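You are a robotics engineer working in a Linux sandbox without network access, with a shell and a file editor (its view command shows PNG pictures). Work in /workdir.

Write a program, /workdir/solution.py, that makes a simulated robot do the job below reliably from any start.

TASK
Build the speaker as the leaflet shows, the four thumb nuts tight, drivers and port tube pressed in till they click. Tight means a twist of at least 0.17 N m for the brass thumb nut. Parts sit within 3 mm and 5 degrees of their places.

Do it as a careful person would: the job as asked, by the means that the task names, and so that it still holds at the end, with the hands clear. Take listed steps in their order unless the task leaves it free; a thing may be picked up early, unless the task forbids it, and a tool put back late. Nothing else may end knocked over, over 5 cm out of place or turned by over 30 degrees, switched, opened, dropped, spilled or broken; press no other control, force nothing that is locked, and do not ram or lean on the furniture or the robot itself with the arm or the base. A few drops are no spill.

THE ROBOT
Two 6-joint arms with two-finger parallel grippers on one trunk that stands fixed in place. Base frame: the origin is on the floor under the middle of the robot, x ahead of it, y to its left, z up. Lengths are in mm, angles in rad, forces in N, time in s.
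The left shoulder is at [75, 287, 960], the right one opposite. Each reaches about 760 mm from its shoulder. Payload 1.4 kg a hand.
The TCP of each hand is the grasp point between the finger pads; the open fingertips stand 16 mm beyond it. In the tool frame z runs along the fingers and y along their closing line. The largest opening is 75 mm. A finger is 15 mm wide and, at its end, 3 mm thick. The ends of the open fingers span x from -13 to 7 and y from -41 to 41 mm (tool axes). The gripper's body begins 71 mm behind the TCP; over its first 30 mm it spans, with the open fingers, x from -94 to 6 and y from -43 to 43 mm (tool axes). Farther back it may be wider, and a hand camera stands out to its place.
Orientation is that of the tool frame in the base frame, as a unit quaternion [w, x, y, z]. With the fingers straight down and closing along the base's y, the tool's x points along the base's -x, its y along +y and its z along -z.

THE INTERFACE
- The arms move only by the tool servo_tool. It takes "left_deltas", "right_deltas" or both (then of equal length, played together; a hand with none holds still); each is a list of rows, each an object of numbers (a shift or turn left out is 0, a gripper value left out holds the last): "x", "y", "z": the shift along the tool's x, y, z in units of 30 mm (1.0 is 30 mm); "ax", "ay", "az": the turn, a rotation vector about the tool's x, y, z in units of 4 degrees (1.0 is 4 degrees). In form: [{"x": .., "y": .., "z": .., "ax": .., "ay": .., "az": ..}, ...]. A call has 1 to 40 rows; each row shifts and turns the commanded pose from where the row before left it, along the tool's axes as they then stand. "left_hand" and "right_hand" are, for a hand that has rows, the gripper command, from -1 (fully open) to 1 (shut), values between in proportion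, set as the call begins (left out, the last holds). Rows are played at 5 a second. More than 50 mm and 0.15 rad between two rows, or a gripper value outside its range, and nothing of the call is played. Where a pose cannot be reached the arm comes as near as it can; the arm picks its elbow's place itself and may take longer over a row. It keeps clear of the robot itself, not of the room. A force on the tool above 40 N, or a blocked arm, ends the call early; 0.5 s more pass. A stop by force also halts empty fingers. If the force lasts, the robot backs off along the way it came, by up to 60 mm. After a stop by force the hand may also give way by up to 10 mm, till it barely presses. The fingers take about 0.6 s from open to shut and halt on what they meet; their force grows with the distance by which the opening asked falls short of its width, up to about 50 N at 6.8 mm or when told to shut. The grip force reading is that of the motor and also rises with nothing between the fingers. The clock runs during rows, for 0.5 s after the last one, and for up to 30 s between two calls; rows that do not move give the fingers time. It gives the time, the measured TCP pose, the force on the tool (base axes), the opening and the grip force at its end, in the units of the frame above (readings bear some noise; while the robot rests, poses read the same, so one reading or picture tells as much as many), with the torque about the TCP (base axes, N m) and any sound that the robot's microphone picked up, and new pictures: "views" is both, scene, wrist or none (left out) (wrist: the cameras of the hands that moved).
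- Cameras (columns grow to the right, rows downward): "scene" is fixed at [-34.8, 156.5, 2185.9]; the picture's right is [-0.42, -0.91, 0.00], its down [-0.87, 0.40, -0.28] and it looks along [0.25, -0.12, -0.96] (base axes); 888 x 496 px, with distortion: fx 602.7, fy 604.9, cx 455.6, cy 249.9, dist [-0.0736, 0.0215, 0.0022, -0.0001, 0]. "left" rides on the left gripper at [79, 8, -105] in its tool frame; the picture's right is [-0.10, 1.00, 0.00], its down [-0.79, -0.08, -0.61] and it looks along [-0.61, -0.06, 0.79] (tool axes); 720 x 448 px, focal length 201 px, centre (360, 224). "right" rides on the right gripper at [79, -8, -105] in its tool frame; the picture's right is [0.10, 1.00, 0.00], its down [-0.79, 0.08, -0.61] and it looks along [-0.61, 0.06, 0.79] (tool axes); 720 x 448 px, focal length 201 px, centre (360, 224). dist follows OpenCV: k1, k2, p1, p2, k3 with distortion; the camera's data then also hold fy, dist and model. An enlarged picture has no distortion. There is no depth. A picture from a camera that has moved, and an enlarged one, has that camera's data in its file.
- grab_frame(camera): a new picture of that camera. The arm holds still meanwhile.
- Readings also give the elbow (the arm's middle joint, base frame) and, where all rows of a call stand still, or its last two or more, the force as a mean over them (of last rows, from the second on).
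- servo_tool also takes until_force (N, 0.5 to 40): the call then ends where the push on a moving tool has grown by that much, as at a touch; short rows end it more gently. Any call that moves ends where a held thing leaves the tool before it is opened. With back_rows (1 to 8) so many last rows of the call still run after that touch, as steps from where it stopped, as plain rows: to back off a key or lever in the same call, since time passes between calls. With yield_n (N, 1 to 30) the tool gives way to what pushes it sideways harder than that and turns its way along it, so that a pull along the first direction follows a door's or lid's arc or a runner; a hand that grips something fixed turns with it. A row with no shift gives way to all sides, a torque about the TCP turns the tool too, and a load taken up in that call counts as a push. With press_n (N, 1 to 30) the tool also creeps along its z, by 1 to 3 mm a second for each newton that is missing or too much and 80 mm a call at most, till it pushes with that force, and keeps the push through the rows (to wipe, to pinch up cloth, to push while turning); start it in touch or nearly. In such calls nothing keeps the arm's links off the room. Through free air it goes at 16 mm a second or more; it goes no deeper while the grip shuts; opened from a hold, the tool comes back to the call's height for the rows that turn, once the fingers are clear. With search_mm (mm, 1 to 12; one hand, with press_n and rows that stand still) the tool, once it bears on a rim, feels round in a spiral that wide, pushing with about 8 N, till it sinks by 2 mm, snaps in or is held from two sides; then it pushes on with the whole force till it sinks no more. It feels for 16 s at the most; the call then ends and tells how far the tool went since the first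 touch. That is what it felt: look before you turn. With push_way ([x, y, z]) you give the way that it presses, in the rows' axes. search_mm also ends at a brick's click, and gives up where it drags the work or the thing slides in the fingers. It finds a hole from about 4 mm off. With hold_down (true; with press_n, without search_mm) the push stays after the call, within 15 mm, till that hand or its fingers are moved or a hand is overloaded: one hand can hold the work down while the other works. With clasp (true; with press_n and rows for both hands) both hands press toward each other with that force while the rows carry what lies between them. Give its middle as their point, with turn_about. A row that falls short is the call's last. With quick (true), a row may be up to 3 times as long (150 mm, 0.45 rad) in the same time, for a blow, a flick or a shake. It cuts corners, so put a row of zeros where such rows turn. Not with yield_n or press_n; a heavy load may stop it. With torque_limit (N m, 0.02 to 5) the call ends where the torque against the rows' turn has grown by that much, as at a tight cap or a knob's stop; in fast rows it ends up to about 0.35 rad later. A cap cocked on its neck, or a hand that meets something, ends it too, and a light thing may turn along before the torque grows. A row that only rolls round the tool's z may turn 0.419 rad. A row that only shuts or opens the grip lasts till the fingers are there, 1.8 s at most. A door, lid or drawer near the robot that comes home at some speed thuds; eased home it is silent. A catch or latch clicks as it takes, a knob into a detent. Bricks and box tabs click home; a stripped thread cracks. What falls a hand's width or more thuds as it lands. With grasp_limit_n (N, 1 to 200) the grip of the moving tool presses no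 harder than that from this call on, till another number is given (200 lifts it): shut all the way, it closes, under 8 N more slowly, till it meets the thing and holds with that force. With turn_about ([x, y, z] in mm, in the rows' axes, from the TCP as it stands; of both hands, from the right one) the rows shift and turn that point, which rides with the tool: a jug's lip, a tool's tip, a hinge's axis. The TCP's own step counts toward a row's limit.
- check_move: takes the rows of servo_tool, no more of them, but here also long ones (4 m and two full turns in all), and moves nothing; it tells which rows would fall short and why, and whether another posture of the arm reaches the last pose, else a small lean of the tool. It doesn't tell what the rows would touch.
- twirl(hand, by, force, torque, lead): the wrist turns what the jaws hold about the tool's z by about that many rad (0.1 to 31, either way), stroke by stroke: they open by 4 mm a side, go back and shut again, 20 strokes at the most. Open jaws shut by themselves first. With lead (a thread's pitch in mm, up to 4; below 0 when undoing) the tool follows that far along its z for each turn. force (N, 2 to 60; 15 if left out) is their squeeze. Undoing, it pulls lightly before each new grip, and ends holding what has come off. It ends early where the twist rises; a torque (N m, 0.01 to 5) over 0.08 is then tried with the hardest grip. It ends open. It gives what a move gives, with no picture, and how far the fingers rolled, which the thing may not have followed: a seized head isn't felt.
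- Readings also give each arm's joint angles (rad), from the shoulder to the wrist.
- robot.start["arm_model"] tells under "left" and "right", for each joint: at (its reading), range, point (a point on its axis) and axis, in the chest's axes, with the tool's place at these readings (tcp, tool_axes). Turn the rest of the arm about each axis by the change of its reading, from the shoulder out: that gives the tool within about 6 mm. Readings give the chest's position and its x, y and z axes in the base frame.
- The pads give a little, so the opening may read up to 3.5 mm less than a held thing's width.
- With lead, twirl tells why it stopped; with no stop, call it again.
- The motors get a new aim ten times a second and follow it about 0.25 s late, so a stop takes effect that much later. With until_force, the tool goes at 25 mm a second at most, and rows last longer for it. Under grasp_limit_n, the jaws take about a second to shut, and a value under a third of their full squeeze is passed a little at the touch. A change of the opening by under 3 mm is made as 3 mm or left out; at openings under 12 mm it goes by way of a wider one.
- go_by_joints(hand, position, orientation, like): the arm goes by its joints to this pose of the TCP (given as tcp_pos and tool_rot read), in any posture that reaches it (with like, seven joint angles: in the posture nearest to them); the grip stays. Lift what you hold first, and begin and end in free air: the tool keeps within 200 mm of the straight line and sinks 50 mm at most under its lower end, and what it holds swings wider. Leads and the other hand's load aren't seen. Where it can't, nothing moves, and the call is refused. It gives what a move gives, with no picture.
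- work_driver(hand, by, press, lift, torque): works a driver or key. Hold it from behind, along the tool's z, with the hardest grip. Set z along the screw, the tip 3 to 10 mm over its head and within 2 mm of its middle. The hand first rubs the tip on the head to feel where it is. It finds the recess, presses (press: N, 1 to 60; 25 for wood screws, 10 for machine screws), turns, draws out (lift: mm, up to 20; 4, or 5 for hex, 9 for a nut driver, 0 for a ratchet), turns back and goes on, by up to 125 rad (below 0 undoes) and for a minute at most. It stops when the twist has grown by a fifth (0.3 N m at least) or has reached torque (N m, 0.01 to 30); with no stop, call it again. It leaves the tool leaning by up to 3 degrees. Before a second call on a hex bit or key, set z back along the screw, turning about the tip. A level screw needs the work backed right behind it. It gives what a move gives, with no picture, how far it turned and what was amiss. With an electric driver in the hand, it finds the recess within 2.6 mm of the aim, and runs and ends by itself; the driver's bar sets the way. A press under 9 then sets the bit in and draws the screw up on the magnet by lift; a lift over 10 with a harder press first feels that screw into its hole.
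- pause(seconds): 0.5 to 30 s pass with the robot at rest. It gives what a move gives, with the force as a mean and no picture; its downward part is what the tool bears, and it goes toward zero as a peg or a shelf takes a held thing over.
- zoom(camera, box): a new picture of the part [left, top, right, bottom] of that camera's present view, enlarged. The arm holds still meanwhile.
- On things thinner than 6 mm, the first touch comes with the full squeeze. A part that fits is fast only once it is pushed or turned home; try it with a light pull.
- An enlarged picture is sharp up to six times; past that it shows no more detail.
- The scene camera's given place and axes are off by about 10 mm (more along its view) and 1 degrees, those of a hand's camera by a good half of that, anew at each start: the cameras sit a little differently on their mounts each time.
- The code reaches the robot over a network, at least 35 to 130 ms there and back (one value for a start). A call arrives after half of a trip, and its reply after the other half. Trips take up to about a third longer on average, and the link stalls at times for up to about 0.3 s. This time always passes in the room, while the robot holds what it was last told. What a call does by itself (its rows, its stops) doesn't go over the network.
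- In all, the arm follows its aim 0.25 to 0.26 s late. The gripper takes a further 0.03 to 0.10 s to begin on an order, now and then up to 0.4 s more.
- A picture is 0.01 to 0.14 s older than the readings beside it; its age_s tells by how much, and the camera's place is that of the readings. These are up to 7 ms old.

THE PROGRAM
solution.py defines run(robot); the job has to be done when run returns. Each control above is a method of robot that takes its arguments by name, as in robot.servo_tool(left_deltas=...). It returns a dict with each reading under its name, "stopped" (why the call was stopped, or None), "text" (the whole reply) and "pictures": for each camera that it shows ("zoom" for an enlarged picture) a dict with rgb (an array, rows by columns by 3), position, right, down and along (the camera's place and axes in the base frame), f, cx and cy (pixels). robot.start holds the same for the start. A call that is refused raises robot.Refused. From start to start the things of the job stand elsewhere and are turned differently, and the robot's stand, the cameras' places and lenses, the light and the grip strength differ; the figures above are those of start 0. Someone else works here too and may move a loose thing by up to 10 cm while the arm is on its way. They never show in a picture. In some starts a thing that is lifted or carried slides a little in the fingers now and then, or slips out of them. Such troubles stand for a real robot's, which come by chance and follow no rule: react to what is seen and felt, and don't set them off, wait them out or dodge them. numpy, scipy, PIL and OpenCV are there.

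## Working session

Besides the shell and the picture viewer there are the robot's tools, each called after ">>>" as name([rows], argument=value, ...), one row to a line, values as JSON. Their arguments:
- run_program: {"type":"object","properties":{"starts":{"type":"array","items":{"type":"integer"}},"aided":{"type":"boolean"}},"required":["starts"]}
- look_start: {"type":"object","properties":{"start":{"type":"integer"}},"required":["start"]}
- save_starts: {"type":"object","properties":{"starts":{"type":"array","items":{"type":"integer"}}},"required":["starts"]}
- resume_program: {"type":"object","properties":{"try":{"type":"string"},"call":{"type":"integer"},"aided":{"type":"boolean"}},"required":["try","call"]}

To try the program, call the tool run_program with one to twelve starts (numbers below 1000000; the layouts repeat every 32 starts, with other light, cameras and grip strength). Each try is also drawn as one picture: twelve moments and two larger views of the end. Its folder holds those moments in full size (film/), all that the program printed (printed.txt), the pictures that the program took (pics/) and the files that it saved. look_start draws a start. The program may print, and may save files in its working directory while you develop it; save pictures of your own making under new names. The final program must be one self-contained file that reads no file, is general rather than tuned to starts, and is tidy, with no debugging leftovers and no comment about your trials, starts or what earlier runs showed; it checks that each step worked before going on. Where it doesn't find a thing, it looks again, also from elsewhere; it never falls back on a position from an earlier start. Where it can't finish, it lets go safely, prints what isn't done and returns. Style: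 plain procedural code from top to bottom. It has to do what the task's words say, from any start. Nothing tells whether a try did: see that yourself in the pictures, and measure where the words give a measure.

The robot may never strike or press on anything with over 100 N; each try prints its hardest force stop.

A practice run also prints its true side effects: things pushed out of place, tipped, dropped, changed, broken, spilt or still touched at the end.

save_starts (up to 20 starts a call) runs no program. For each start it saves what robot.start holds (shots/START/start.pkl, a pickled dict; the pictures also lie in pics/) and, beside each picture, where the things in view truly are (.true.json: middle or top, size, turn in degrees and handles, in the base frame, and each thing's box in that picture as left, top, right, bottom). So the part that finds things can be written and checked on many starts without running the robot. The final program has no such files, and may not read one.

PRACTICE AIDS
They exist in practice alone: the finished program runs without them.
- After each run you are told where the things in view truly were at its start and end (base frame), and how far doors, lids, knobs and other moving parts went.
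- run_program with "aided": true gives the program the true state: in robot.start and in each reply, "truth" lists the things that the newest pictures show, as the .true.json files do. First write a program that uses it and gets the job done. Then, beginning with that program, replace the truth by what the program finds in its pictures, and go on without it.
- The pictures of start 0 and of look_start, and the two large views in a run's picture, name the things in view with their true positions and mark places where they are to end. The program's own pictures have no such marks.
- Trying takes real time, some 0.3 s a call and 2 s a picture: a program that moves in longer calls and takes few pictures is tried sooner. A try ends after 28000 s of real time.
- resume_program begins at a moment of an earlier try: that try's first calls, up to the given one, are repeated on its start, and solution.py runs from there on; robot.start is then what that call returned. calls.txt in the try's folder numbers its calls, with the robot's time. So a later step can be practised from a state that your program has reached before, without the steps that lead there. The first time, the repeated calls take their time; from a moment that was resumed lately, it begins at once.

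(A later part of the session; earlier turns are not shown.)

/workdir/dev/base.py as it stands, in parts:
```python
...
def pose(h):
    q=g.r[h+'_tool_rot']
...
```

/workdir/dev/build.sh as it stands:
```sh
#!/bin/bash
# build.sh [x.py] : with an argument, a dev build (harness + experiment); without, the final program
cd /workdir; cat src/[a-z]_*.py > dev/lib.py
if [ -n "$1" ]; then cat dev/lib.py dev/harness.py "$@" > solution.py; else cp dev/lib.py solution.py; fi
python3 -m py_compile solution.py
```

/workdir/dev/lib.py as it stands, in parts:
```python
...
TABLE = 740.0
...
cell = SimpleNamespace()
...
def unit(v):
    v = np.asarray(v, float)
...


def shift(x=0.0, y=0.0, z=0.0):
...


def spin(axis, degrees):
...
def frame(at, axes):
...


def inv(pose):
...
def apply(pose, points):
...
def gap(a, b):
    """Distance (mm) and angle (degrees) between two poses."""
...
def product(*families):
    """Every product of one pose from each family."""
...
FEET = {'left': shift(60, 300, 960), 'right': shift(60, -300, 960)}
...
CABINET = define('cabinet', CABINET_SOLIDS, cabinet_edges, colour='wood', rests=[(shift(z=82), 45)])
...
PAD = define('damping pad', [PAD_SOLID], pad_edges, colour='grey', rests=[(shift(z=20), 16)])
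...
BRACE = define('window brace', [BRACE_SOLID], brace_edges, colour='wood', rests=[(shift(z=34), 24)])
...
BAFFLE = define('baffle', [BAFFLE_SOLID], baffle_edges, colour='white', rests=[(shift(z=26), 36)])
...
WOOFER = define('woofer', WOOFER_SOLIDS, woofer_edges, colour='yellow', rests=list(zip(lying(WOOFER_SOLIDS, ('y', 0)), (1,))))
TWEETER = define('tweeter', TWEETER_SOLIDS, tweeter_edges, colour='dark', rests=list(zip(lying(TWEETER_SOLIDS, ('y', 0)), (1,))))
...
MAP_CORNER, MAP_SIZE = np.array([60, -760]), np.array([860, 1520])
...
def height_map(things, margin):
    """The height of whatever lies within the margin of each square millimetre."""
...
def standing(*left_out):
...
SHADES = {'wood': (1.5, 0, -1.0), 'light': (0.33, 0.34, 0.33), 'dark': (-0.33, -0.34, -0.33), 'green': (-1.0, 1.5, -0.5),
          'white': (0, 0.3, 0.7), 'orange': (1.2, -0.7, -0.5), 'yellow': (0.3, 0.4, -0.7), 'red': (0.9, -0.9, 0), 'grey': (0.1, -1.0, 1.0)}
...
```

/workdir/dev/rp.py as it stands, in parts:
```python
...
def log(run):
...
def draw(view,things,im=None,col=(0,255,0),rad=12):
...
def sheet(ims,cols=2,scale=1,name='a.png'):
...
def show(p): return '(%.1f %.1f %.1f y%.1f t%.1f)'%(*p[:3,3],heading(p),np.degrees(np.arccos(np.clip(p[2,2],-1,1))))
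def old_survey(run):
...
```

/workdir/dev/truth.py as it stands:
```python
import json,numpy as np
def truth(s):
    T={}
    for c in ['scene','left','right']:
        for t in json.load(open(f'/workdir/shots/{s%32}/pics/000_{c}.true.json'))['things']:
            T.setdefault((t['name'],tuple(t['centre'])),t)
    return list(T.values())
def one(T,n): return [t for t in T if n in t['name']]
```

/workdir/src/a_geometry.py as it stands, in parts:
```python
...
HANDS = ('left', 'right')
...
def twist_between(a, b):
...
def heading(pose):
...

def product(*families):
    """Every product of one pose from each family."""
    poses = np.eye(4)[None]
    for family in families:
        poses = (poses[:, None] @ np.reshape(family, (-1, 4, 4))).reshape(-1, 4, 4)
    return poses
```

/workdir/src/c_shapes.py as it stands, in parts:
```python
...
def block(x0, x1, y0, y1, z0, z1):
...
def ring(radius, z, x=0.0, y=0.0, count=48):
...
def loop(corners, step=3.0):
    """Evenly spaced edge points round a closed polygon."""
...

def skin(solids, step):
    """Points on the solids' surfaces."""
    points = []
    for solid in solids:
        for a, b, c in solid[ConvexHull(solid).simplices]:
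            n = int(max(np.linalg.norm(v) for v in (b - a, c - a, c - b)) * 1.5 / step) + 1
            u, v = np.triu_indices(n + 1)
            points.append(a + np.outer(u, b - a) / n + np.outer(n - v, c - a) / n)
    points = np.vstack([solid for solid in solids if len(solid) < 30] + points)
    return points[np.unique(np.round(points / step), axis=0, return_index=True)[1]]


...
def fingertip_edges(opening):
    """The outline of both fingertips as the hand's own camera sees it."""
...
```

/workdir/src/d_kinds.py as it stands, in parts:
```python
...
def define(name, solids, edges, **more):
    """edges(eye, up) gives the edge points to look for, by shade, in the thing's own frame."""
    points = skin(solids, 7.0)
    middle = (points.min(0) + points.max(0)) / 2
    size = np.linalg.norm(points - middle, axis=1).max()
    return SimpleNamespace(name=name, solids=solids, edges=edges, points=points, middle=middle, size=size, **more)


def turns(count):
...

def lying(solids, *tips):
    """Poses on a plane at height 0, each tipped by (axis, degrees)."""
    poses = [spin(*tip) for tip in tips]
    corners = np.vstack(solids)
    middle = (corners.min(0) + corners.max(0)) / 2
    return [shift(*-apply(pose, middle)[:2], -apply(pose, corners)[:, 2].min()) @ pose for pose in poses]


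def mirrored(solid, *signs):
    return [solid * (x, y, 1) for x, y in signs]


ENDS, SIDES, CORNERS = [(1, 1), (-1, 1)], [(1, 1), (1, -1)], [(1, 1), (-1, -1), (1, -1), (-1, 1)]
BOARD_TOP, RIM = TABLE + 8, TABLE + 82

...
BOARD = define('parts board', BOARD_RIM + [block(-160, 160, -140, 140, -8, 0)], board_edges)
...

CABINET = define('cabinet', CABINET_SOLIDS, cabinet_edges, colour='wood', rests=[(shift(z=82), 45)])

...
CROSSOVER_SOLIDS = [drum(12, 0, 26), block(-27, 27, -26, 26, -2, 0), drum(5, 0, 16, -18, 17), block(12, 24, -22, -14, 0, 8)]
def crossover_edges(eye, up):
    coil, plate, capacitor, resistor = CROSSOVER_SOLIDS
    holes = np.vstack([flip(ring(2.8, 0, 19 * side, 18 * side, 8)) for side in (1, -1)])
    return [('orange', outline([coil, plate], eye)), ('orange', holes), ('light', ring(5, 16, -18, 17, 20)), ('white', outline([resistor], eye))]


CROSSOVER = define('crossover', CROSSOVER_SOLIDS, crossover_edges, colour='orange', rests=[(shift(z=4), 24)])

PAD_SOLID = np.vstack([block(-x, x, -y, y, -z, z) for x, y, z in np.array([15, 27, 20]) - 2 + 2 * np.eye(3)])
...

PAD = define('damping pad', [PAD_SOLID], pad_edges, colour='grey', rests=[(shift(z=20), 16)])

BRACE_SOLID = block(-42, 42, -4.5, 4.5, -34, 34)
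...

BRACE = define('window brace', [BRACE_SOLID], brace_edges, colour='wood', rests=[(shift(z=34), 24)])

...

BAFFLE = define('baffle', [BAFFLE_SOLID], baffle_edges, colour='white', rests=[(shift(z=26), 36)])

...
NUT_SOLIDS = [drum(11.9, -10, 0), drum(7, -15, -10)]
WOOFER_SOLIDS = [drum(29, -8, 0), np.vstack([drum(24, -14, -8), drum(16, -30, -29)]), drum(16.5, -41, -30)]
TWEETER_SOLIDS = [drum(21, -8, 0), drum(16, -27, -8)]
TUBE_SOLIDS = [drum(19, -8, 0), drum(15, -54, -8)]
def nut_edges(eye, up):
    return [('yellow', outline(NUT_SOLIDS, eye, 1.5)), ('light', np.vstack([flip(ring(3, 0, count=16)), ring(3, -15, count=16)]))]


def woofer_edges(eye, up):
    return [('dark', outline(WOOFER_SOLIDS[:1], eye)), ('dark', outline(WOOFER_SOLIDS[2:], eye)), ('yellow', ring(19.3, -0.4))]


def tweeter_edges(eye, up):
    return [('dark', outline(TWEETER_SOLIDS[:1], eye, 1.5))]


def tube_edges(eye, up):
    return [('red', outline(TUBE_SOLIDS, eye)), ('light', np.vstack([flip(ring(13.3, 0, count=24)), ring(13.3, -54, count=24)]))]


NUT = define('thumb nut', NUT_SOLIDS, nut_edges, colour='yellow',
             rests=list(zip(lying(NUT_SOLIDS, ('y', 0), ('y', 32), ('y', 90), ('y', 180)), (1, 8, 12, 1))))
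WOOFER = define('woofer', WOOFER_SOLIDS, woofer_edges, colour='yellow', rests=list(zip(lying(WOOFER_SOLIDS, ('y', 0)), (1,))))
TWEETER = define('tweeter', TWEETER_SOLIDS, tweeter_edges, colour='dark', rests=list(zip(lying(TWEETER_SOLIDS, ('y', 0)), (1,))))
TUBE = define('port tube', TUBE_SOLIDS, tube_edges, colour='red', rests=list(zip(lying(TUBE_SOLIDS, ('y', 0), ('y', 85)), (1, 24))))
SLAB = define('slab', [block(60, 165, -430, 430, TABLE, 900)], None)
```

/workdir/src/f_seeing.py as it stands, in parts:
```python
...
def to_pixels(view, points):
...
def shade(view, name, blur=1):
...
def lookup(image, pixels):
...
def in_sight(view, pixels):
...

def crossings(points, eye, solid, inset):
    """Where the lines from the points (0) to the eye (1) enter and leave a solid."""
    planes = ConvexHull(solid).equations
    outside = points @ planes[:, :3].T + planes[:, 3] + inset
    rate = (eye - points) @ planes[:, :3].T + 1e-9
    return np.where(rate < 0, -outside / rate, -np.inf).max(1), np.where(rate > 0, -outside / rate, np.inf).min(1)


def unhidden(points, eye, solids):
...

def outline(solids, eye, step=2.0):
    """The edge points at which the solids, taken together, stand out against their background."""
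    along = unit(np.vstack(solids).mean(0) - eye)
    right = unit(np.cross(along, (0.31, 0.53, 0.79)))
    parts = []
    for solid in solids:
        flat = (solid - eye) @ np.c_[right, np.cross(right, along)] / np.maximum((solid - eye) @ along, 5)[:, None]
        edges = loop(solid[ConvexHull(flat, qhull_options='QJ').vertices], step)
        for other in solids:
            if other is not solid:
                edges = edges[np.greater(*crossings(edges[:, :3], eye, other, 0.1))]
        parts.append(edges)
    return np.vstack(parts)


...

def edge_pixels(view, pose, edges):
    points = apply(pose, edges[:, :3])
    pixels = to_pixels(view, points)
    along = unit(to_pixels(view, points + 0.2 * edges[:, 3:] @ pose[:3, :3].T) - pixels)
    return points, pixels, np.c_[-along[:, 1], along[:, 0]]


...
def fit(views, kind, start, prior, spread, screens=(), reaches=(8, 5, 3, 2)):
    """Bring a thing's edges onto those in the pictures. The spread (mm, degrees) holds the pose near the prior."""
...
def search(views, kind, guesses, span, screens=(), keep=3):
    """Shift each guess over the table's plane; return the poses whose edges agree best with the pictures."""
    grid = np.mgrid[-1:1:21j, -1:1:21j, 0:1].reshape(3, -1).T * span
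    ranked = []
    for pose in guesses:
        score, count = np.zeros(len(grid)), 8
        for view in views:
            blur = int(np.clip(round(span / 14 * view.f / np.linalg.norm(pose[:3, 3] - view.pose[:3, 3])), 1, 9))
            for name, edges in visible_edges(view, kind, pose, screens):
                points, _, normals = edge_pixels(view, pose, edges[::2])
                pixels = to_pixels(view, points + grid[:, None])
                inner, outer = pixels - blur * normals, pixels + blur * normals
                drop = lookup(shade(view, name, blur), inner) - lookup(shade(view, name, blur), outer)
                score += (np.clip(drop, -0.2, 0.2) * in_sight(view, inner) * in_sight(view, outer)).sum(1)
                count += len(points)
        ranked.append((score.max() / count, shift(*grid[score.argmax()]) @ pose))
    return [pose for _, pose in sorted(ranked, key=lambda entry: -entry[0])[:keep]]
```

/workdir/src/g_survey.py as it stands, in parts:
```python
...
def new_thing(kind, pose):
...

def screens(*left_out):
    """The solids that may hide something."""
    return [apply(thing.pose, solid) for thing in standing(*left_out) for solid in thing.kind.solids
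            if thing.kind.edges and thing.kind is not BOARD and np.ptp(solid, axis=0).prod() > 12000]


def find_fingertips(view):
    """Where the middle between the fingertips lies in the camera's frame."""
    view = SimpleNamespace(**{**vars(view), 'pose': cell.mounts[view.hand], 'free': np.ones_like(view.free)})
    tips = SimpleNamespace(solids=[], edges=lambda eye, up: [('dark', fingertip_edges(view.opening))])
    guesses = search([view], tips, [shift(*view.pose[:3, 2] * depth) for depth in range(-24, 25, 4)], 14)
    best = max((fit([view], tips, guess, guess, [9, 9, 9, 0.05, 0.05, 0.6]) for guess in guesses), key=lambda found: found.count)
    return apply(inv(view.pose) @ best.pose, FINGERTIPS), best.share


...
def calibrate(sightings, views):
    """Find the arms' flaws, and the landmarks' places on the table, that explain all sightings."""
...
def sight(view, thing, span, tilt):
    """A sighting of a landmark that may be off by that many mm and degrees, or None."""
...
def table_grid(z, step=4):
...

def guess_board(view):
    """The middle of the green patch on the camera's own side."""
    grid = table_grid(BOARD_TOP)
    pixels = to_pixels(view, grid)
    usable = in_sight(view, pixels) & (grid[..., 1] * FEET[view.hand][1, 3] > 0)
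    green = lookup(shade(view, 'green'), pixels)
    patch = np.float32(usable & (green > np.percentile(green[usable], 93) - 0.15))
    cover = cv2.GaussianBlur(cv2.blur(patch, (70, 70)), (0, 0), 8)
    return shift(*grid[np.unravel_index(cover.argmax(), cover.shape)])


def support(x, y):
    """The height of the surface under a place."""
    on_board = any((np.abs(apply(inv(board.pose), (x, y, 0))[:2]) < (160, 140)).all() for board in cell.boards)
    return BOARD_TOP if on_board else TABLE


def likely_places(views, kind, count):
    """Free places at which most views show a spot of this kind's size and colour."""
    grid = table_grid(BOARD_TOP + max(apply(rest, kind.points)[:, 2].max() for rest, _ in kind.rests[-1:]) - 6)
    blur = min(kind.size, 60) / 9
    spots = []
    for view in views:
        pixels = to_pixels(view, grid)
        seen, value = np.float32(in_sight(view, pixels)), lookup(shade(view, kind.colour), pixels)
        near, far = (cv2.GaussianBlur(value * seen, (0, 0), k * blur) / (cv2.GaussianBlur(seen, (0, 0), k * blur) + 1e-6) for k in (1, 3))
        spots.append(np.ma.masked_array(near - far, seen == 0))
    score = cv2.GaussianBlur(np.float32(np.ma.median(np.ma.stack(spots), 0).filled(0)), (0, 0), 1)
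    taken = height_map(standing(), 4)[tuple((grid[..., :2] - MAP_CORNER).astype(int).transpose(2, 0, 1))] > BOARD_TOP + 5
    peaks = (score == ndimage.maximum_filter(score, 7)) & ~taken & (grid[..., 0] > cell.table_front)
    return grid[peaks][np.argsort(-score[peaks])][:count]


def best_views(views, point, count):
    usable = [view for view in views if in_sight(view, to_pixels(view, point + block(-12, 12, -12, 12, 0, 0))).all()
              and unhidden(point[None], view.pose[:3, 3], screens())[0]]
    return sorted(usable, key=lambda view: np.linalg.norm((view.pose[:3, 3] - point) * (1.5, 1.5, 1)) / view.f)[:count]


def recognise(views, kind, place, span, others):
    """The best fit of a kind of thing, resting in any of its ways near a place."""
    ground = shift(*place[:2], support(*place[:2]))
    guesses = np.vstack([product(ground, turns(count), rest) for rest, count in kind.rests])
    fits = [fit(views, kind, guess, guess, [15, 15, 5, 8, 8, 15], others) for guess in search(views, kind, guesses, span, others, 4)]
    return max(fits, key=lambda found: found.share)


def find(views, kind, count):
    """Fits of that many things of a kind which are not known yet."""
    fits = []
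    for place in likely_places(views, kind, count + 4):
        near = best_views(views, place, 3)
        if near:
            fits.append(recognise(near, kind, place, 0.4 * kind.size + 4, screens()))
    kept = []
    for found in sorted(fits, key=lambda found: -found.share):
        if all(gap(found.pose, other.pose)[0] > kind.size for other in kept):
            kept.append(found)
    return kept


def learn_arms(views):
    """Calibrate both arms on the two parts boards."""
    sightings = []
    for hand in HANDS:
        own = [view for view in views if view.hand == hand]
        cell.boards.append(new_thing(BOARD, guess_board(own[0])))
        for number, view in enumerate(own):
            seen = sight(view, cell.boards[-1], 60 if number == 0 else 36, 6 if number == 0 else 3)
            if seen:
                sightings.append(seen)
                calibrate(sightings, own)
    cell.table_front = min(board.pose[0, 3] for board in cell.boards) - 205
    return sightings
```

```bash
cd /workdir; python3 - <<'E'
def sub(f,a,b,new):
    s=open(f).read(); i=s.index(a); j=s.index(b,i) if b else len(s); open(f,'w').write(s[:i]+new+s[j:])
def rep(f,a,b):
    s=open(f).read(); assert a in s,(f,a); open(f,'w').write(s.replace(a,b))
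f='src/f_seeing.py'
sub(f,'def crossings','def outline','')
sub(f,'def outline','def edge_pixels','''def unhidden(points, eye, things):
    """Which of the points can be seen from the eye past these things."""
    seen = np.ones(len(points), bool)
    for thing in things:
        enter, leave = crossings(apply(inv(thing.pose), points), apply(inv(thing.pose), eye), thing.kind.planes, 0.5)
        seen &= (np.maximum(enter, 0) > np.minimum(leave, 1)).all(1)
    return seen


def visible_edges(view, kind, pose, screens):
    """A thing's edge points that this view should show, by shade, in the thing's frame."""
    eye = view.pose[:3, 3]
    groups = kind.edges(apply(inv(pose), eye), pose[2, :3])
    points = apply(pose, np.vstack([edges[:, :3] for _, edges in groups]))
    seen = in_sight(view, to_pixels(view, points))
    ray = apply(pose, kind.middle) - eye
    near = [thing for thing in screens
            if np.linalg.norm(np.cross(unit(ray), middle(thing) - eye)) < kind.size + thing.kind.size]
    seen[seen] = unhidden(points[seen], eye, near + [SimpleNamespace(kind=kind, pose=pose)])
    ends = np.cumsum([len(edges) for _, edges in groups])
    return [(name, edges[keep]) for (name, edges), keep in zip(groups, np.split(seen, ends)) if keep.any()]


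''')
rep(f,"edges[::2])","edges[::2 + len(edges) // 40])")
f='src/c_shapes.py'
rep(f,"def skin(",'''def planes_of(solids):
    """The faces of each solid, as rows of an outward normal and an offset."""
    faces = [np.unique(ConvexHull(solid).equations.round(4), axis=0) for solid in solids]
    return np.array([np.resize(planes, (max(map(len, faces)), 4)) for planes in faces], 'float32')


def crossings(points, eye, planes, inset):
    """Where the lines from the points (0) to the eye (1) enter and leave each solid."""
    outside = np.einsum('nk,spk->nsp', np.float32(points), planes[..., :3], optimize=True) + planes[..., 3] + np.float32(inset)
    rate = planes[..., :3] @ np.float32(eye) + planes[..., 3] + np.float32(inset) - outside
    at = -outside / np.where(rate == 0, np.float32(1e-6), rate)
    return np.where(rate < 0, at, -np.inf).max(-1), np.where(rate >= 0, at, np.inf).min(-1)


def outline(solid, eye, step=2.0):
    """The edge points at which a solid stands out against its background."""
    along = unit(solid.mean(0) - eye)
    right = unit(np.cross(along, (0.31, 0.53, 0.79)))
    flat = (solid - eye) @ np.c_[right, np.cross(right, along)] / np.maximum((solid - eye) @ along, 5)[:, None]
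    return loop(solid[cv2.convexHull(np.float32(flat * 1000), returnPoints=False)[:, 0]], step)


def joint_outline(kind, eye, step=2.0):
    """The outline of a thing's first two solids, taken together."""
    parts = [outline(solid, eye, step) for solid in kind.solids[:2]]
    return np.vstack([edges[np.greater(*crossings(edges[:, :3], eye, kind.planes[other, None], 0.1))[:, 0]]
                      for edges, other in zip(parts, (1, 0))])


def skin(''')
f='src/d_kinds.py'
import re
s=open(f).read()
s=s.replace("outline([coil, plate], eye)","joint_outline(CROSSOVER, eye)").replace("outline(NUT_SOLIDS, eye, 1.5)","joint_outline(NUT, eye, 1.5)").replace("outline(TUBE_SOLIDS, eye)","joint_outline(TUBE, eye)")
s=s.replace("WOOFER_SOLIDS[:1]","WOOFER_SOLIDS[0]").replace("WOOFER_SOLIDS[2:]","WOOFER_SOLIDS[2]").replace("TWEETER_SOLIDS[:1]","TWEETER_SOLIDS[0]")
s=re.sub(r"outline\(\[(.*?)\], eye",r"outline(\1, eye",s)
s=s.replace("    coil, plate, capacitor, resistor = CROSSOVER_SOLIDS\n","").replace("outline(resistor,","outline(CROSSOVER_SOLIDS[3],")
s=s.replace("solids=solids, edges=edges, points=points, middle=middle, size=size, **more)","solids=solids, planes=planes_of(solids), edges=edges, points=points, middle=middle, size=size, **more)\n\n\ndef middle(thing):\n    return apply(thing.pose, thing.kind.middle)")
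s=s.replace("    middle = (points.min(0) + points.max(0)) / 2\n    size = np.linalg.norm(points - middle","    centre = (points.min(0) + points.max(0)) / 2\n    size = np.linalg.norm(points - centre").replace("middle=middle,","middle=centre,")
a=s.index('def lying'); b=s.index('def mirrored')
s=s[:a]+'''def resting(solids, *ways):
    """Poses on a plane at height 0. A way of resting is a tilt about y, and the number of headings to try."""
    corners = np.vstack(solids)
    poses = []
    for tilt, headings in ways:
        tipped = apply(spin('y', tilt), corners)
        centre = (tipped.min(0) + tipped.max(0)) / 2
        poses.append(product(turns(headings), shift(-centre[0], -centre[1], -tipped[:, 2].min()), spin('y', tilt)))
    return np.vstack(poses)


'''+s[b:]
s=s.replace("rests=[(shift(z=82), 45)]","rests=product(EITHER_WAY, shift(z=82))").replace("rests=[(shift(z=26), 36)]","rests=product(EITHER_WAY, shift(z=26))")
s=s.replace("rests=[(shift(z=4), 24)]","rests=product(turns(24), shift(z=6))").replace("rests=[(shift(z=20), 16)]","rests=resting([PAD_SOLID], (0, 24))[:12]").replace("rests=[(shift(z=34), 24)]","rests=resting([BRACE_SOLID], (0, 24))[:12]")
s=s.replace("rests=list(zip(lying(NUT_SOLIDS, ('y', 0), ('y', 32), ('y', 90), ('y', 180)), (1, 8, 12, 1)))","rests=resting(NUT_SOLIDS, (0, 1), (32, 8), (90, 12), (180, 1))")
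s=s.replace("list(zip(lying(WOOFER_SOLIDS, ('y', 0)), (1,)))","resting(WOOFER_SOLIDS, (0, 1))").replace("list(zip(lying(TWEETER_SOLIDS, ('y', 0)), (1,)))","resting(TWEETER_SOLIDS, (0, 1))").replace("list(zip(lying(TUBE_SOLIDS, ('y', 0), ('y', 85)), (1, 24)))","resting(TUBE_SOLIDS, (85, 24), (0, 1))")
s=s.replace("BOARD_TOP, RIM =","EITHER_WAY = spin('z', [0, -5, 5, 180, 175, 185])\nBOARD_TOP, RIM =")
s=s.replace("SLAB = define('slab', [block(60, 165, -430, 430, TABLE, 900)], None)","SLAB = define('slab', [block(60, 165, -430, 430, TABLE, 900)], None)")
open(f,'w').write(s)
f='src/g_survey.py'
sub(f,'def screens','def find_fingertips','''def screens(*left_out):
    """The things that may hide another."""
    return [thing for thing in standing(*left_out) if thing.kind.edges and thing.kind is not BOARD]


''')
rep(f,"tips = SimpleNamespace(solids=[], edges=lambda eye, up: [('dark', fingertip_edges(view.opening))])","tips = define('fingertips', [block(-9, 0, -9, 9, 90, 99)], lambda eye, up: [('dark', fingertip_edges(view.opening))])")
sub(f,'def guess_board','def support','''def guess_board(view):
    """Where the board on the camera's own side lies, going by the front part of its green surface."""
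    grid = table_grid(BOARD_TOP)
    pixels = to_pixels(view, grid)
    usable = in_sight(view, pixels) & (grid[..., 1] * FEET[view.hand][1, 3] > 0)
    green = lookup(shade(view, 'green'), pixels)
    patch = np.float32(usable & (green > np.percentile(green[usable], 95) - 0.17))
    cover = cv2.blur(patch, (67, 20), borderType=cv2.BORDER_CONSTANT)
    score = cover - np.pad(cover, ((20, 0), (0, 0)))[:-20]
    return shift(*grid[np.unravel_index(score.argmax(), score.shape)] + (114, 0, 0))


''')
sub(f,'def likely_places','def best_views','''def likely_places(views, kind, count):
    """Free places (poses on the table's plane) at which most views show a patch of this kind's shape and colour."""
    shape = apply(kind.rests[0], kind.points)
    grid = table_grid(TABLE + shape[:, 2].max())
    left, right = (board.pose[:3, 3] for board in cell.boards)
    within = ((grid[..., :2] > (cell.table_front, right[1] - 250)) & (grid[..., :2] < (right[0] + 280, left[1] + 250))).all(-1)
    plans = []
    for view in views:
        pixels = to_pixels(view, grid)
        plan = np.ma.masked_array(lookup(shade(view, kind.colour), pixels), ~(in_sight(view, pixels) & within))
        plans.append(plan - np.ma.median(plan))
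    plan = np.float32(np.ma.median(np.ma.stack(plans), 0).filled(0))
    half = int(kind.size / 4) + 6
    headings = np.arange(0, 180, 7.5) if kind.size > 100 else np.zeros(1)
    scores = []
    for turn in headings:
        outer = apply(spin('z', turn), shape) if kind.size > 100 else ring(0.5 * kind.size + 3, 0)
        inner = cv2.fillConvexPoly(np.zeros((2 * half + 1,) * 2, 'float32'), cv2.convexHull(np.int32(outer[:, 1::-1] / 4 + half + 0.5)), 1)
        around = cv2.dilate(inner, np.ones((11, 11))) - cv2.dilate(inner, np.ones((3, 3)))
        scores.append(cv2.filter2D(plan, -1, inner / inner.sum() - around / around.sum(), borderType=cv2.BORDER_CONSTANT))
    score, turn = np.max(scores, 0), headings[np.argmax(scores, 0)]
    taken = height_map(standing(), 4)[tuple((grid[..., :2] - MAP_CORNER).astype(int).transpose(2, 0, 1))] > BOARD_TOP + 5
    peaks = (score == ndimage.maximum_filter(score, half)) & within & ~taken
    order = np.argsort(-score[peaks])[:count]
    return shift(*grid[peaks][order].T) @ spin('z', turn[peaks][order])


''')
sub(f,'def recognise','def learn_arms','''def recognise(views, kind, place, span, others):
    """The best fit of a kind of thing, resting in any of its ways near a place."""
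    guesses = shift(z=support(*place[:2, 3]) - place[2, 3]) @ place @ kind.rests
    fits = [fit(views, kind, guess, guess, [15, 15, 5, 8, 8, 15], others) for guess in search(views, kind, guesses, span, others, 4)]
    return max(fits, key=lambda found: found.share)


def find(views, kind, count):
    """Fits of things of a kind which are not known yet, the best first."""
    fits = []
    for place in likely_places(views, kind, count + 2):
        near = best_views(views, place[:3, 3], 3)
        if near:
            fits.append(recognise(near, kind, place, min(0.4 * kind.size + 4, 24), screens()))
    kept = []
    for found in sorted(fits, key=lambda found: -found.share):
        if all(gap(found.pose, other.pose)[0] > kind.size for other in kept):
            kept.append(found)
    return kept


''')
E
cd dev; ./build.sh; time python3 t.py
```

```text
012_start0 11 3.7949912548065186 ['(425.6 364.6 748.0 y-2.5 t0.0)', '(447.9 -216.6 748.0 y-0.4 t0.0)'] [([445.0, -212.0, 746.0], -90.0), ([436.0, 363.0, 753.0], -93.0)]
[-0.15  0.57  0.97  1.13 -0.32  0.98  0.   -3.29 11.01 13.66 -0.    0.   -0.84  0.07 -0.62  1.35 -2.8  -2.3  -0.12  0.19  0.05]
[-0.01 -0.63  1.41 -1.06 -0.8   1.96  1.36 -4.08 10.73 14.22  0.   -0.   -1.39 -0.   -0.48 -3.32  1.91  2.21  0.35  0.6  -0.06]
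cabinet 0.976984977722168 [('(454.3 75.0 824.7 y-22.6 t0.7)', np.float64(0.55)), ('(607.4 -380.8 821.9 y-36.9 t2.3)', np.float64(0.19)), ('(467.1 352.0 831.0 y-93.3 t1.6)', np.float64(0.15))] [([454.0, 78.0, 794.0], -23.0)]
baffle 0.7432470321655273 [('(516.1 362.4 769.3 y-92.0 t1.4)', np.float64(0.76)), ('(283.0 278.2 772.1 y-89.4 t2.5)', np.float64(0.19)), ('(286.1 29.7 763.5 y-89.7 t1.8)', np.float64(0.18))] [([524.0, 359.0, 768.0], -93.0)]
012_start21 11 3.326719284057617 ['(394.7 172.4 748.0 y-1.8 t0.0)', '(381.6 -403.4 748.0 y0.4 t0.0)'] [([395.0, -412.0, 746.0], -90.0), ([383.0, 162.0, 753.0], -92.0)]
[-0.79 -0.94  0.09 -2.39  1.47 -0.94  1.57 -3.24 11.71 13.13 -0.   -0.   -2.81  0.11  0.16 -2.9  -7.05  0.3   0.14 -0.23 -0.02]
[ 0.01 -1.14  2.01  2.19  2.71 -3.99  2.21 -4.09 10.85 13.68 -0.    0.   -2.6  -0.03 -0.52 -0.87  4.22  2.58  0.47  0.12  0.2 ]
cabinet 0.8538002967834473 [('(345.1 -70.1 824.5 y-177.4 t0.1)', np.float64(0.67)), ('(605.4 -126.5 820.3 y-97.8 t0.3)', np.float64(0.23)), ('(556.8 -528.0 824.3 y120.1 t0.4)', np.float64(0.21))] [([370.0, -79.0, 794.0], -178.0)]
baffle 0.6924734115600586 [('(483.7 170.0 770.4 y-91.9 t1.5)', np.float64(0.78)), ('(261.2 250.6 772.9 y90.3 t3.7)', np.float64(0.16))] [([471.0, 158.0, 768.0], -92.0)]
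012_start24 11 3.7921109199523926 ['(530.8 225.6 748.0 y-0.0 t0.0)', '(548.6 -436.9 748.0 y-2.3 t0.0)'] [([545.0, 232.0, 753.0], -90.0), ([552.0, -434.0, 746.0], -91.0)]
[  0.13   0.28   0.63   2.25  -0.49   2.27   0.26  -2.97  12.5   14.18   0.     0.     1.4   -0.4    0.21 -16.     2.02   7.04   0.02   0.99  -0.02]
[-0.45 -0.52  0.81  0.51 -1.26 -0.17  1.43 -4.02 11.19 13.59  0.    0.   -1.82  0.54 -0.3   3.67  3.86 -7.69  0.45 -0.16 -0.14]
cabinet 0.9238405227661133 [('(531.2 -35.8 827.2 y-174.3 t0.7)', np.float64(0.65)), ('(700.7 -563.0 819.8 y139.5 t0.4)', np.float64(0.24)), ('(505.9 238.1 831.7 y-88.1 t3.5)', np.float64(0.18))] [([538.0, -33.0, 794.0], -174.0)]
baffle 0.6891136169433594 [('(619.9 225.5 768.8 y-90.3 t2.6)', np.float64(0.56)), ('(757.5 -480.2 761.6 y-93.8 t1.5)', np.float64(0.22))] [([633.0, 232.0, 768.0], -90.0)]
real	0m16.985s
user	0m24.785s
sys	0m0.243s
```

```bash
cd /workdir; cat > dev/ed.py <<'E'
def sub(f,a,b,new):
    f='/workdir/src/'+f; s=open(f).read(); i=s.index(a); j=s.index(b,i) if b else len(s); open(f,'w').write(s[:i]+new+s[j:])
def rep(f,a,b):
    f='/workdir/src/'+f; s=open(f).read(); assert a in s,(f,a); open(f,'w').write(s.replace(a,b))
E
cd dev; python3 - <<'E'
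from ed import *
sub('g_survey.py','def learn_arms',None,'''def sight_all(views, things, span, tilt):
    return [seen for view in views for thing in things if (seen := sight(view, thing, span, tilt))]


def learn_arms(views):
    """Find the boards, the cabinet and the baffle, and calibrate both arms on them."""
    own = {hand: [view for view in views if view.hand == hand] for hand in HANDS}
    cell.boards = [new_thing(BOARD, guess_board(own[hand][0])) for hand in HANDS]
    sightings = []
    for number, pair in enumerate(zip(*own.values())):
        for view, board in zip(pair, cell.boards):
            sightings += sight_all([view], [board], 36 if number else 60, 3 if number else 6)
        calibrate(sightings, views)
    for hand, board in zip(HANDS, cell.boards[::-1]):
        sightings += sight_all(own[hand][:2], [board], 60, 3)
    calibrate(sightings, views)
    cell.table_front = min(board.pose[0, 3] for board in cell.boards) - 205
    for kind in (CABINET, BAFFLE):
        new_thing(kind, level(find(views, kind, 1)[0].pose, kind.rests[0][2, 3] + (TABLE if kind is CABINET else BOARD_TOP)))
    for span in (20, 8):
        sightings = sight_all(views, cell.things[-4:], span, 1)
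        calibrate(sightings, views)
    return sightings


''')
rep('a_geometry.py','def product(','''def level(pose, z):
    return shift(*pose[:2, 3], z) @ spin('z', heading(pose))


def product(''')
E
./build.sh; cat > t.py <<'E'
from rp import *
from truth import *
import time
for run in ('012_start0','012_start21','012_start24'):
    t=time.time(); views=old_survey(run); S=learn_arms(views); T=truth(int(run[9:])); print(run,len(S),time.time()-t,[show(b.pose) for b in cell.things],[(t['centre'],t['yaw']) for t in one(T,'board')+one(T,'speaker')])
    for h in HANDS: print(cell.flaws[h])
    for th in cell.things:
        D=np.array([s.weights@twist_between(th.pose,s.view.pose@s.seen) for s in S if s.thing is th]); D2=np.array([twist_between(th.pose,s.view.pose@s.seen) for s in S if s.thing is th])
        print('  ',th.kind.name,len(D),np.linalg.norm(D,axis=1).round(0),np.median(D2,0)*[1,1,1,57,57,57])
    for kind,n,nm in ((WOOFER,2,'woofer'),(CROSSOVER,1,'cross'),(BRACE,1,'brace'),(TUBE,1,'tube'),(TWEETER,1,'tweeter'),(NUT,4,'nut'),(PAD,2,'pad')):
        t=time.time(); F=find(views,kind,n); print(kind.name,'%.1f'%(time.time()-t),[(show(f.pose),float(round(f.share,2))) for f in F],[(t['centre'],t['yaw']) for t in one(T,nm)])
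        for f in F[:n]: new_thing(kind,f.pose)
sheet([draw(v,cell.things,rad=8) for v in views[::2]],2,1.3)
E
time python3 t.py
```

```text
012_start0 41 7.895725727081299 ['(429.7 365.7 748.0 y-2.3 t0.0)', '(444.7 -209.1 748.0 y0.5 t0.0)', '(458.1 76.5 822.0 y-22.6 t0.0)', '(517.9 362.2 774.0 y-92.3 t0.0)'] [([445.0, -212.0, 746.0], -90.0), ([436.0, 363.0, 753.0], -93.0), ([454.0, 78.0, 794.0], -23.0), ([524.0, 359.0, 768.0], -93.0)]
[-0.53 -0.78  2.01  0.47 -0.31  0.97  2.48 -3.93 10.07 15.84  0.26 -1.68 -4.48  0.16 -1.46  1.48 -2.88 -2.37 -0.28  0.2   0.28]
[-0.84 -1.54  2.7  -2.12 -0.66  2.37  2.53 -3.18 11.6  15.13 -0.26  1.68  1.58 -0.12 -0.61 -3.25  2.1   2.22  0.24  0.58  0.34]
   parts board 10 [2. 1. 2. 2. 2. 1. 3. 2. 3. 2.] [-0.06  0.71 -0.12  0.08 -0.2  -0.04]
   parts board 11 [4. 6. 2. 3. 2. 2. 2. 1. 3. 2. 2.] [ 0.4  -0.76 -0.61 -0.01 -0.17 -0.02]
   cabinet 10 [4. 5. 4. 4. 5. 3. 5. 5. 4. 5.] [-0.59 -0.48  2.57  0.26  0.02 -0.12]
   baffle 10 [4. 6. 5. 5. 4. 4. 5. 2. 3. 4.] [ 1.73  2.25 -4.53  0.25  0.54  0.16]
woofer 0.2 [('(353.9 -266.9 785.9 y5.3 t1.1)', 0.82), ('(579.3 -131.6 787.8 y1.4 t3.8)', 0.75), ('(681.0 -421.0 780.5 y2.1 t6.5)', 0.37), ('(386.7 317.4 786.5 y-4.3 t3.5)', 0.3)] [([582.0, -135.0, 768.0], 2.0), ([354.0, -269.0, 768.0], -169.0)]
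crossover 1.2 [('(397.0 331.3 758.6 y-92.7 t0.7)', 0.82), ('(696.4 -428.2 746.3 y-178.8 t9.4)', 0.42), ('(564.0 -323.3 753.3 y27.5 t4.3)', 0.38)] [([404.0, 330.0, 770.0], -93.0)]
window brace 0.7 [('(331.3 123.8 780.6 y68.3 t6.8)', 0.69), ('(713.7 -419.4 774.2 y15.6 t3.8)', 0.42), ('(576.2 -446.8 773.0 y73.3 t11.7)', 0.31)] [([410.0, 450.0, 782.0], -93.0)]
port tube 0.9 [('(586.2 -328.2 767.2 y-26.0 t84.2)', 0.8), ('(721.7 -419.3 756.8 y-48.2 t88.6)', 0.47), ('(358.4 95.6 793.3 y0.2 t1.3)', 0.14)] [([560.0, -326.0, 765.0], 170.0)]
tweeter 0.1 [('(686.9 239.5 772.1 y3.3 t28.6)', 0.55), ('(677.3 175.3 767.0 y2.4 t12.2)', 0.38), ('(224.4 367.9 769.3 y-2.6 t3.3)', 0.19)] [([392.0, -106.0, 761.0], -171.0)]
thumb nut 1.5 [('(384.4 -329.5 762.5 y-5.8 t2.4)', 0.94), ('(445.2 -205.0 761.5 y4.2 t2.4)', 0.93), ('(491.8 -82.9 761.7 y-4.4 t1.7)', 0.91), ('(509.6 -180.8 762.6 y0.6 t3.9)', 0.9), ('(554.7 -438.3 757.0 y133.0 t32.0)', 0.36), ('(707.5 -454.7 753.8 y119.3 t92.0)', 0.28)] [([493.0, -85.0, 755.0], 40.0), ([510.0, -184.0, 755.0], 102.0), ([384.0, -332.0, 755.0], -133.0), ([445.0, -208.0, 755.0], -19.0)]
damping pad 0.9 [('(670.9 29.2 758.7 y47.2 t5.9)', 0.31), ('(522.8 571.3 761.7 y154.3 t13.4)', 0.25), ('(632.9 -75.9 756.1 y64.1 t20.0)', 0.24), ('(610.6 -385.7 758.6 y121.9 t2.3)', 0.24)] [([304.0, 425.0, 768.0], -1.0), ([333.0, 296.0, 768.0], -48.0)]
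012_start21 42 8.33289361000061 ['(390.2 154.3 748.0 y-4.9 t0.0)', '(378.1 -418.6 748.0 y-2.6 t0.0)', '(358.9 -85.3 822.0 y179.6 t0.0)', '(477.9 147.0 774.0 y-94.9 t0.0)'] [([395.0, -412.0, 746.0], -90.0), ([383.0, 162.0, 753.0], -92.0), ([370.0, -79.0, 794.0], -178.0), ([471.0, 158.0, 768.0], -92.0)]
[ 2.43 -0.93  1.18 -3.23  1.61 -1.33  2.13 -4.28 10.33 15.19 -1.64 -0.75 -2.58  0.22 -0.87 -2.87 -7.26  0.31  0.29 -0.25 -0.52]
[ 3.11 -1.47  2.74  1.63  2.91 -3.54  3.22 -3.72 10.97 14.1   1.64  0.75 -2.61 -0.18 -1.13 -0.89  4.18  2.56  0.32  0.14  0.46]
   parts board 11 [2. 1. 2. 2. 2. 4. 2. 2. 2. 1. 1.] [-0.2  -0.2   0.35  0.1  -0.09  0.05]
   parts board 10 [3. 2. 2. 3. 2. 3. 1. 3. 2. 1.] [ 0.38 -0.61 -1.15 -0.   -0.22  0.09]
   cabinet 10 [4. 5. 3. 3. 4. 3. 3. 4. 4. 5.] [-0.21  0.12  1.75  0.06 -0.18  0.1 ]
   baffle 11 [3. 3. 2. 4. 3. 5. 4. 6. 2. 3. 4.] [ 1.7   1.42 -2.89  0.13  0.54  0.08]
woofer 0.2 [('(304.5 -497.6 786.1 y3.1 t0.3)', 0.86), ('(507.2 -370.7 786.4 y-3.2 t1.5)', 0.73), ('(642.4 -638.2 779.4 y-1.8 t9.3)', 0.41), ('(351.0 89.3 790.5 y-3.7 t6.5)', 0.28)] [([522.0, -359.0, 768.0], 44.0), ([325.0, -494.0, 768.0], 160.0)]
crossover 1.4 [('(359.0 90.3 754.4 y-110.5 t8.0)', 0.79), ('(646.2 -655.2 743.8 y178.4 t5.0)', 0.43), ('(356.6 -416.7 756.8 y-17.8 t10.4)', 0.4)] [([355.0, 94.0, 767.0], -108.0)]
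window brace 0.8 [('(634.2 -640.6 776.3 y14.8 t4.3)', 0.41), ('(515.1 -646.4 770.9 y13.6 t12.1)', 0.35), ('(495.5 -562.9 778.3 y-2.2 t4.2)', 0.34)] [([356.0, 248.0, 782.0], -92.0)]
port tube 0.7 [('(335.4 -397.9 767.9 y177.3 t81.5)', 0.82), ('(195.0 290.4 760.9 y92.9 t83.5)', 0.47), ('(201.2 427.3 761.6 y89.0 t84.6)', 0.38)] [([377.0, -400.0, 765.0], -14.0)]
tweeter 0.1 [('(189.4 52.4 767.1 y0.7 t4.4)', 0.35), ('(191.6 129.1 767.3 y-0.1 t1.8)', 0.33), ('(201.0 379.5 769.4 y2.2 t3.2)', 0.28)] [([512.0, -216.0, 753.0], -57.0)]
thumb nut 1.1 [('(288.0 -288.4 762.0 y9.1 t3.1)', 0.94), ('(497.7 -476.5 764.2 y-3.6 t1.3)', 0.91), ('(235.9 -297.4 762.2 y-7.8 t4.4)', 0.91), ('(355.2 -225.4 753.0 y-3.9 t2.3)', 0.87)] [([300.0, -286.0, 755.0], 7.0), ([364.0, -220.0, 747.0], 44.0), ([518.0, -465.0, 755.0], -95.0), ([248.0, -297.0, 755.0], -41.0)]
damping pad 0.7 [('(178.0 239.2 759.0 y70.6 t3.8)', 0.4), ('(181.1 405.9 760.7 y-5.4 t5.6)', 0.34), ('(521.1 -583.3 765.0 y88.5 t7.7)', 0.34), ('(542.5 -338.0 769.1 y93.1 t5.3)', 0.2)] [([275.0, 226.0, 768.0], -2.0), ([278.0, 92.0, 768.0], 149.0)]
012_start24 42 8.508543729782104 ['(537.5 231.9 748.0 y0.1 t0.0)', '(545.9 -433.8 748.0 y-1.5 t0.0)', '(522.4 -34.2 822.0 y-173.9 t0.0)', '(625.5 232.4 774.0 y-89.6 t0.0)'] [([545.0, 232.0, 753.0], -90.0), ([552.0, -434.0, 746.0], -91.0), ([538.0, -33.0, 794.0], -174.0), ([633.0, 232.0, 768.0], -90.0)]
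[  0.02  -0.26   1.86   1.35  -0.17   2.41   2.07  -4.01  11.05  16.25   0.43   1.32  -2.29   0.09  -1.23 -15.14   1.83   7.34   0.09   0.67  -0.4 ]
[-0.79 -2.14  2.88 -0.69 -0.93  0.24  3.21 -3.23 12.5  14.48 -0.43 -1.32 -0.69  0.13 -0.59  3.82  3.65 -7.68  0.34 -0.2  -0.11]
   parts board 11 [3. 1. 1. 2. 9. 2. 2. 4. 2. 1. 2.] [ 0.16  0.62 -0.02  0.12 -0.22  0.18]
   parts board 10 [2. 2. 4. 2. 2. 5. 3. 4. 2. 3.] [ 1.78 -0.5  -1.78 -0.09 -0.19  0.02]
   cabinet 10 [6. 6. 4. 6. 4. 4. 3. 4. 6. 4.] [-1.44  0.27  2.55 -0.17 -0.16  0.06]
   baffle 11 [1. 2. 2. 3. 3. 3. 4. 6. 4. 6. 3.] [ 3.33  1.09 -3.25  0.1   0.72  0.  ]
woofer 0.2 [('(644.7 -490.6 788.8 y4.0 t1.2)', 0.83), ('(574.2 -197.5 779.0 y-0.4 t3.7)', 0.74), ('(773.7 -642.1 779.6 y2.8 t15.5)', 0.34), ('(486.2 164.9 788.8 y2.0 t7.9)', 0.26)] [([581.0, -198.0, 760.0], 107.0), ([653.0, -492.0, 768.0], 127.0)]
crossover 1.3 [('(518.0 159.3 754.0 y-2.4 t8.1)', 0.8), ('(777.2 -632.6 749.2 y82.4 t3.4)', 0.45), ('(552.1 -427.5 759.8 y-159.1 t7.8)', 0.35)] [([526.0, 158.0, 766.0], -2.0)]
window brace 0.8 [('(790.9 -622.1 776.3 y170.0 t11.3)', 0.42), ('(453.6 -80.3 777.3 y6.8 t4.3)', 0.39), ('(678.3 -631.4 772.4 y14.6 t5.8)', 0.33)] [([515.0, 317.0, 782.0], -90.0)]
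port tube 1.0 [('(527.0 -418.7 769.7 y163.6 t81.3)', 0.81), ('(499.0 291.0 801.5 y5.7 t8.4)', 0.42), ('(803.0 -648.8 762.7 y-7.9 t87.7)', 0.41)] [([560.0, -425.0, 765.0], -11.0)]
tweeter 0.2 [('(748.4 61.7 771.9 y1.0 t19.5)', 0.52), ('(544.6 277.0 772.0 y2.2 t3.6)', 0.34)] [([451.0, -245.0, 753.0], 88.0)]
thumb nut 1.7 [('(602.5 -408.8 764.3 y-1.2 t1.4)', 0.89), ('(504.9 -256.3 754.7 y-0.5 t2.8)', 0.89), ('(526.4 -357.6 764.1 y-5.8 t3.5)', 0.87), ('(477.6 -534.3 765.2 y96.0 t23.6)', 0.76), ('(649.7 -641.3 756.0 y-2.4 t28.1)', 0.43), ('(790.2 -662.7 757.8 y39.4 t28.6)', 0.28)] [([511.0, -256.0, 747.0], -176.0), ([534.0, -357.0, 755.0], 62.0), ([486.0, -538.0, 755.0], -168.0), ([610.0, -409.0, 755.0], -123.0)]
damping pad 0.9 [('(689.1 -552.4 769.2 y-5.0 t6.2)', 0.34), ('(630.9 405.9 763.7 y164.1 t20.7)', 0.32), ('(634.4 -671.7 754.9 y27.9 t5.0)', 0.29), ('(667.0 -459.3 765.6 y49.1 t1.3)', 0.11)] [([444.0, 337.0, 768.0], -127.0), ([445.0, 204.0, 768.0], -39.0)]
real	0m42.615s
user	0m51.325s
sys	0m0.431s
```

```bash
cd /workdir/dev; cat > t.py <<'E'
from rp import *
views=old_survey('012_start24'); S=learn_arms(views)
pickle.dump((views,cell.flaws,[t.pose for t in cell.things]),open('/tmp/s24.pkl','wb'))
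ims=[]
for z in (788,):
    grid=table_grid(z,1.5); A=[]
    for v in views:
        px=to_pixels(v,grid); a=np.dstack([lookup(v.log[...,k],px) for k in range(3)]); m=in_sight(v,px); a[~m]=np.nan; A.append(a)
    med=np.nan_to_num(np.nanmedian(A,0),nan=3)
    ims.append((np.exp(med)-12).clip(0,255).astype('uint8')[::-1,::-1,::-1])
    for n in ('grey','wood','dark'):
        s=med@np.array(SHADES[n]); s=s-np.median(s); ims.append(cv2.cvtColor((128+s*200).clip(0,255).astype('uint8'),cv2.COLOR_GRAY2BGR)[::-1,::-1])
sheet(ims,2)
E
python3 t.py 2>/dev/null
```

```text
(no output)
```

View /workdir/dev/a.png

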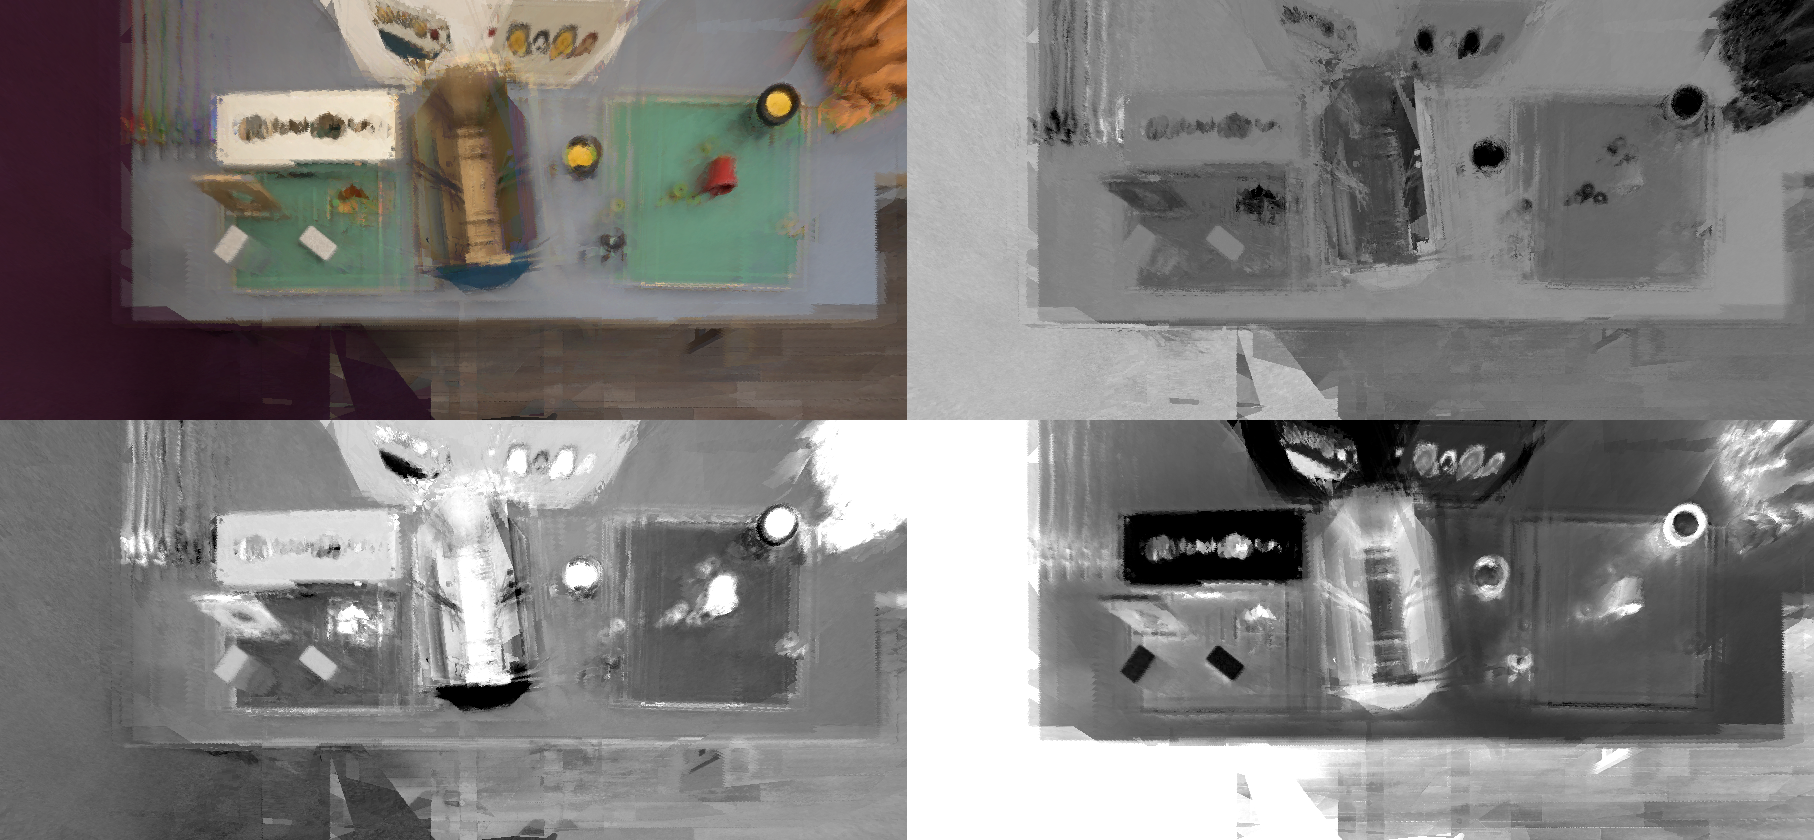

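```bash
cd /workdir/dev; cat > t.py <<'E'
from rp import *
views=old_survey('012_start24'); S=learn_arms(views)
for hh in (297,):
  LF=define('leaflet',[block(0,2,-210,210,0,hh)],lambda eye,up:[('white',outline(block(0,2,-210,210,0,hh),eye,6))])
  G=product(shift(740,np.array([-150,-50,50]),740),spin('z',[-8,-4,0,4,8]),spin('y',[15,22,30,37]))
  vs=[views[i] for i in (2,3,8,9,10)]
  F=[fit(vs,LF,g,g,[30,30,5,3,8,8],screens(),(20,12,8,5,3,2)) for g in search(vs,LF,G,60,screens(),4)]
  f=max(F,key=lambda f:f.count); print(show(f.pose),f.share)
t=new_thing(LF,f.pose)
sheet([draw(views[i],[t],rad=14) for i in (2,3,8,10)],2,1)
E
python3 t.py
```

```text
(721.2 -43.0 743.2 y-1.4 t27.2) 0.831120562664049
```

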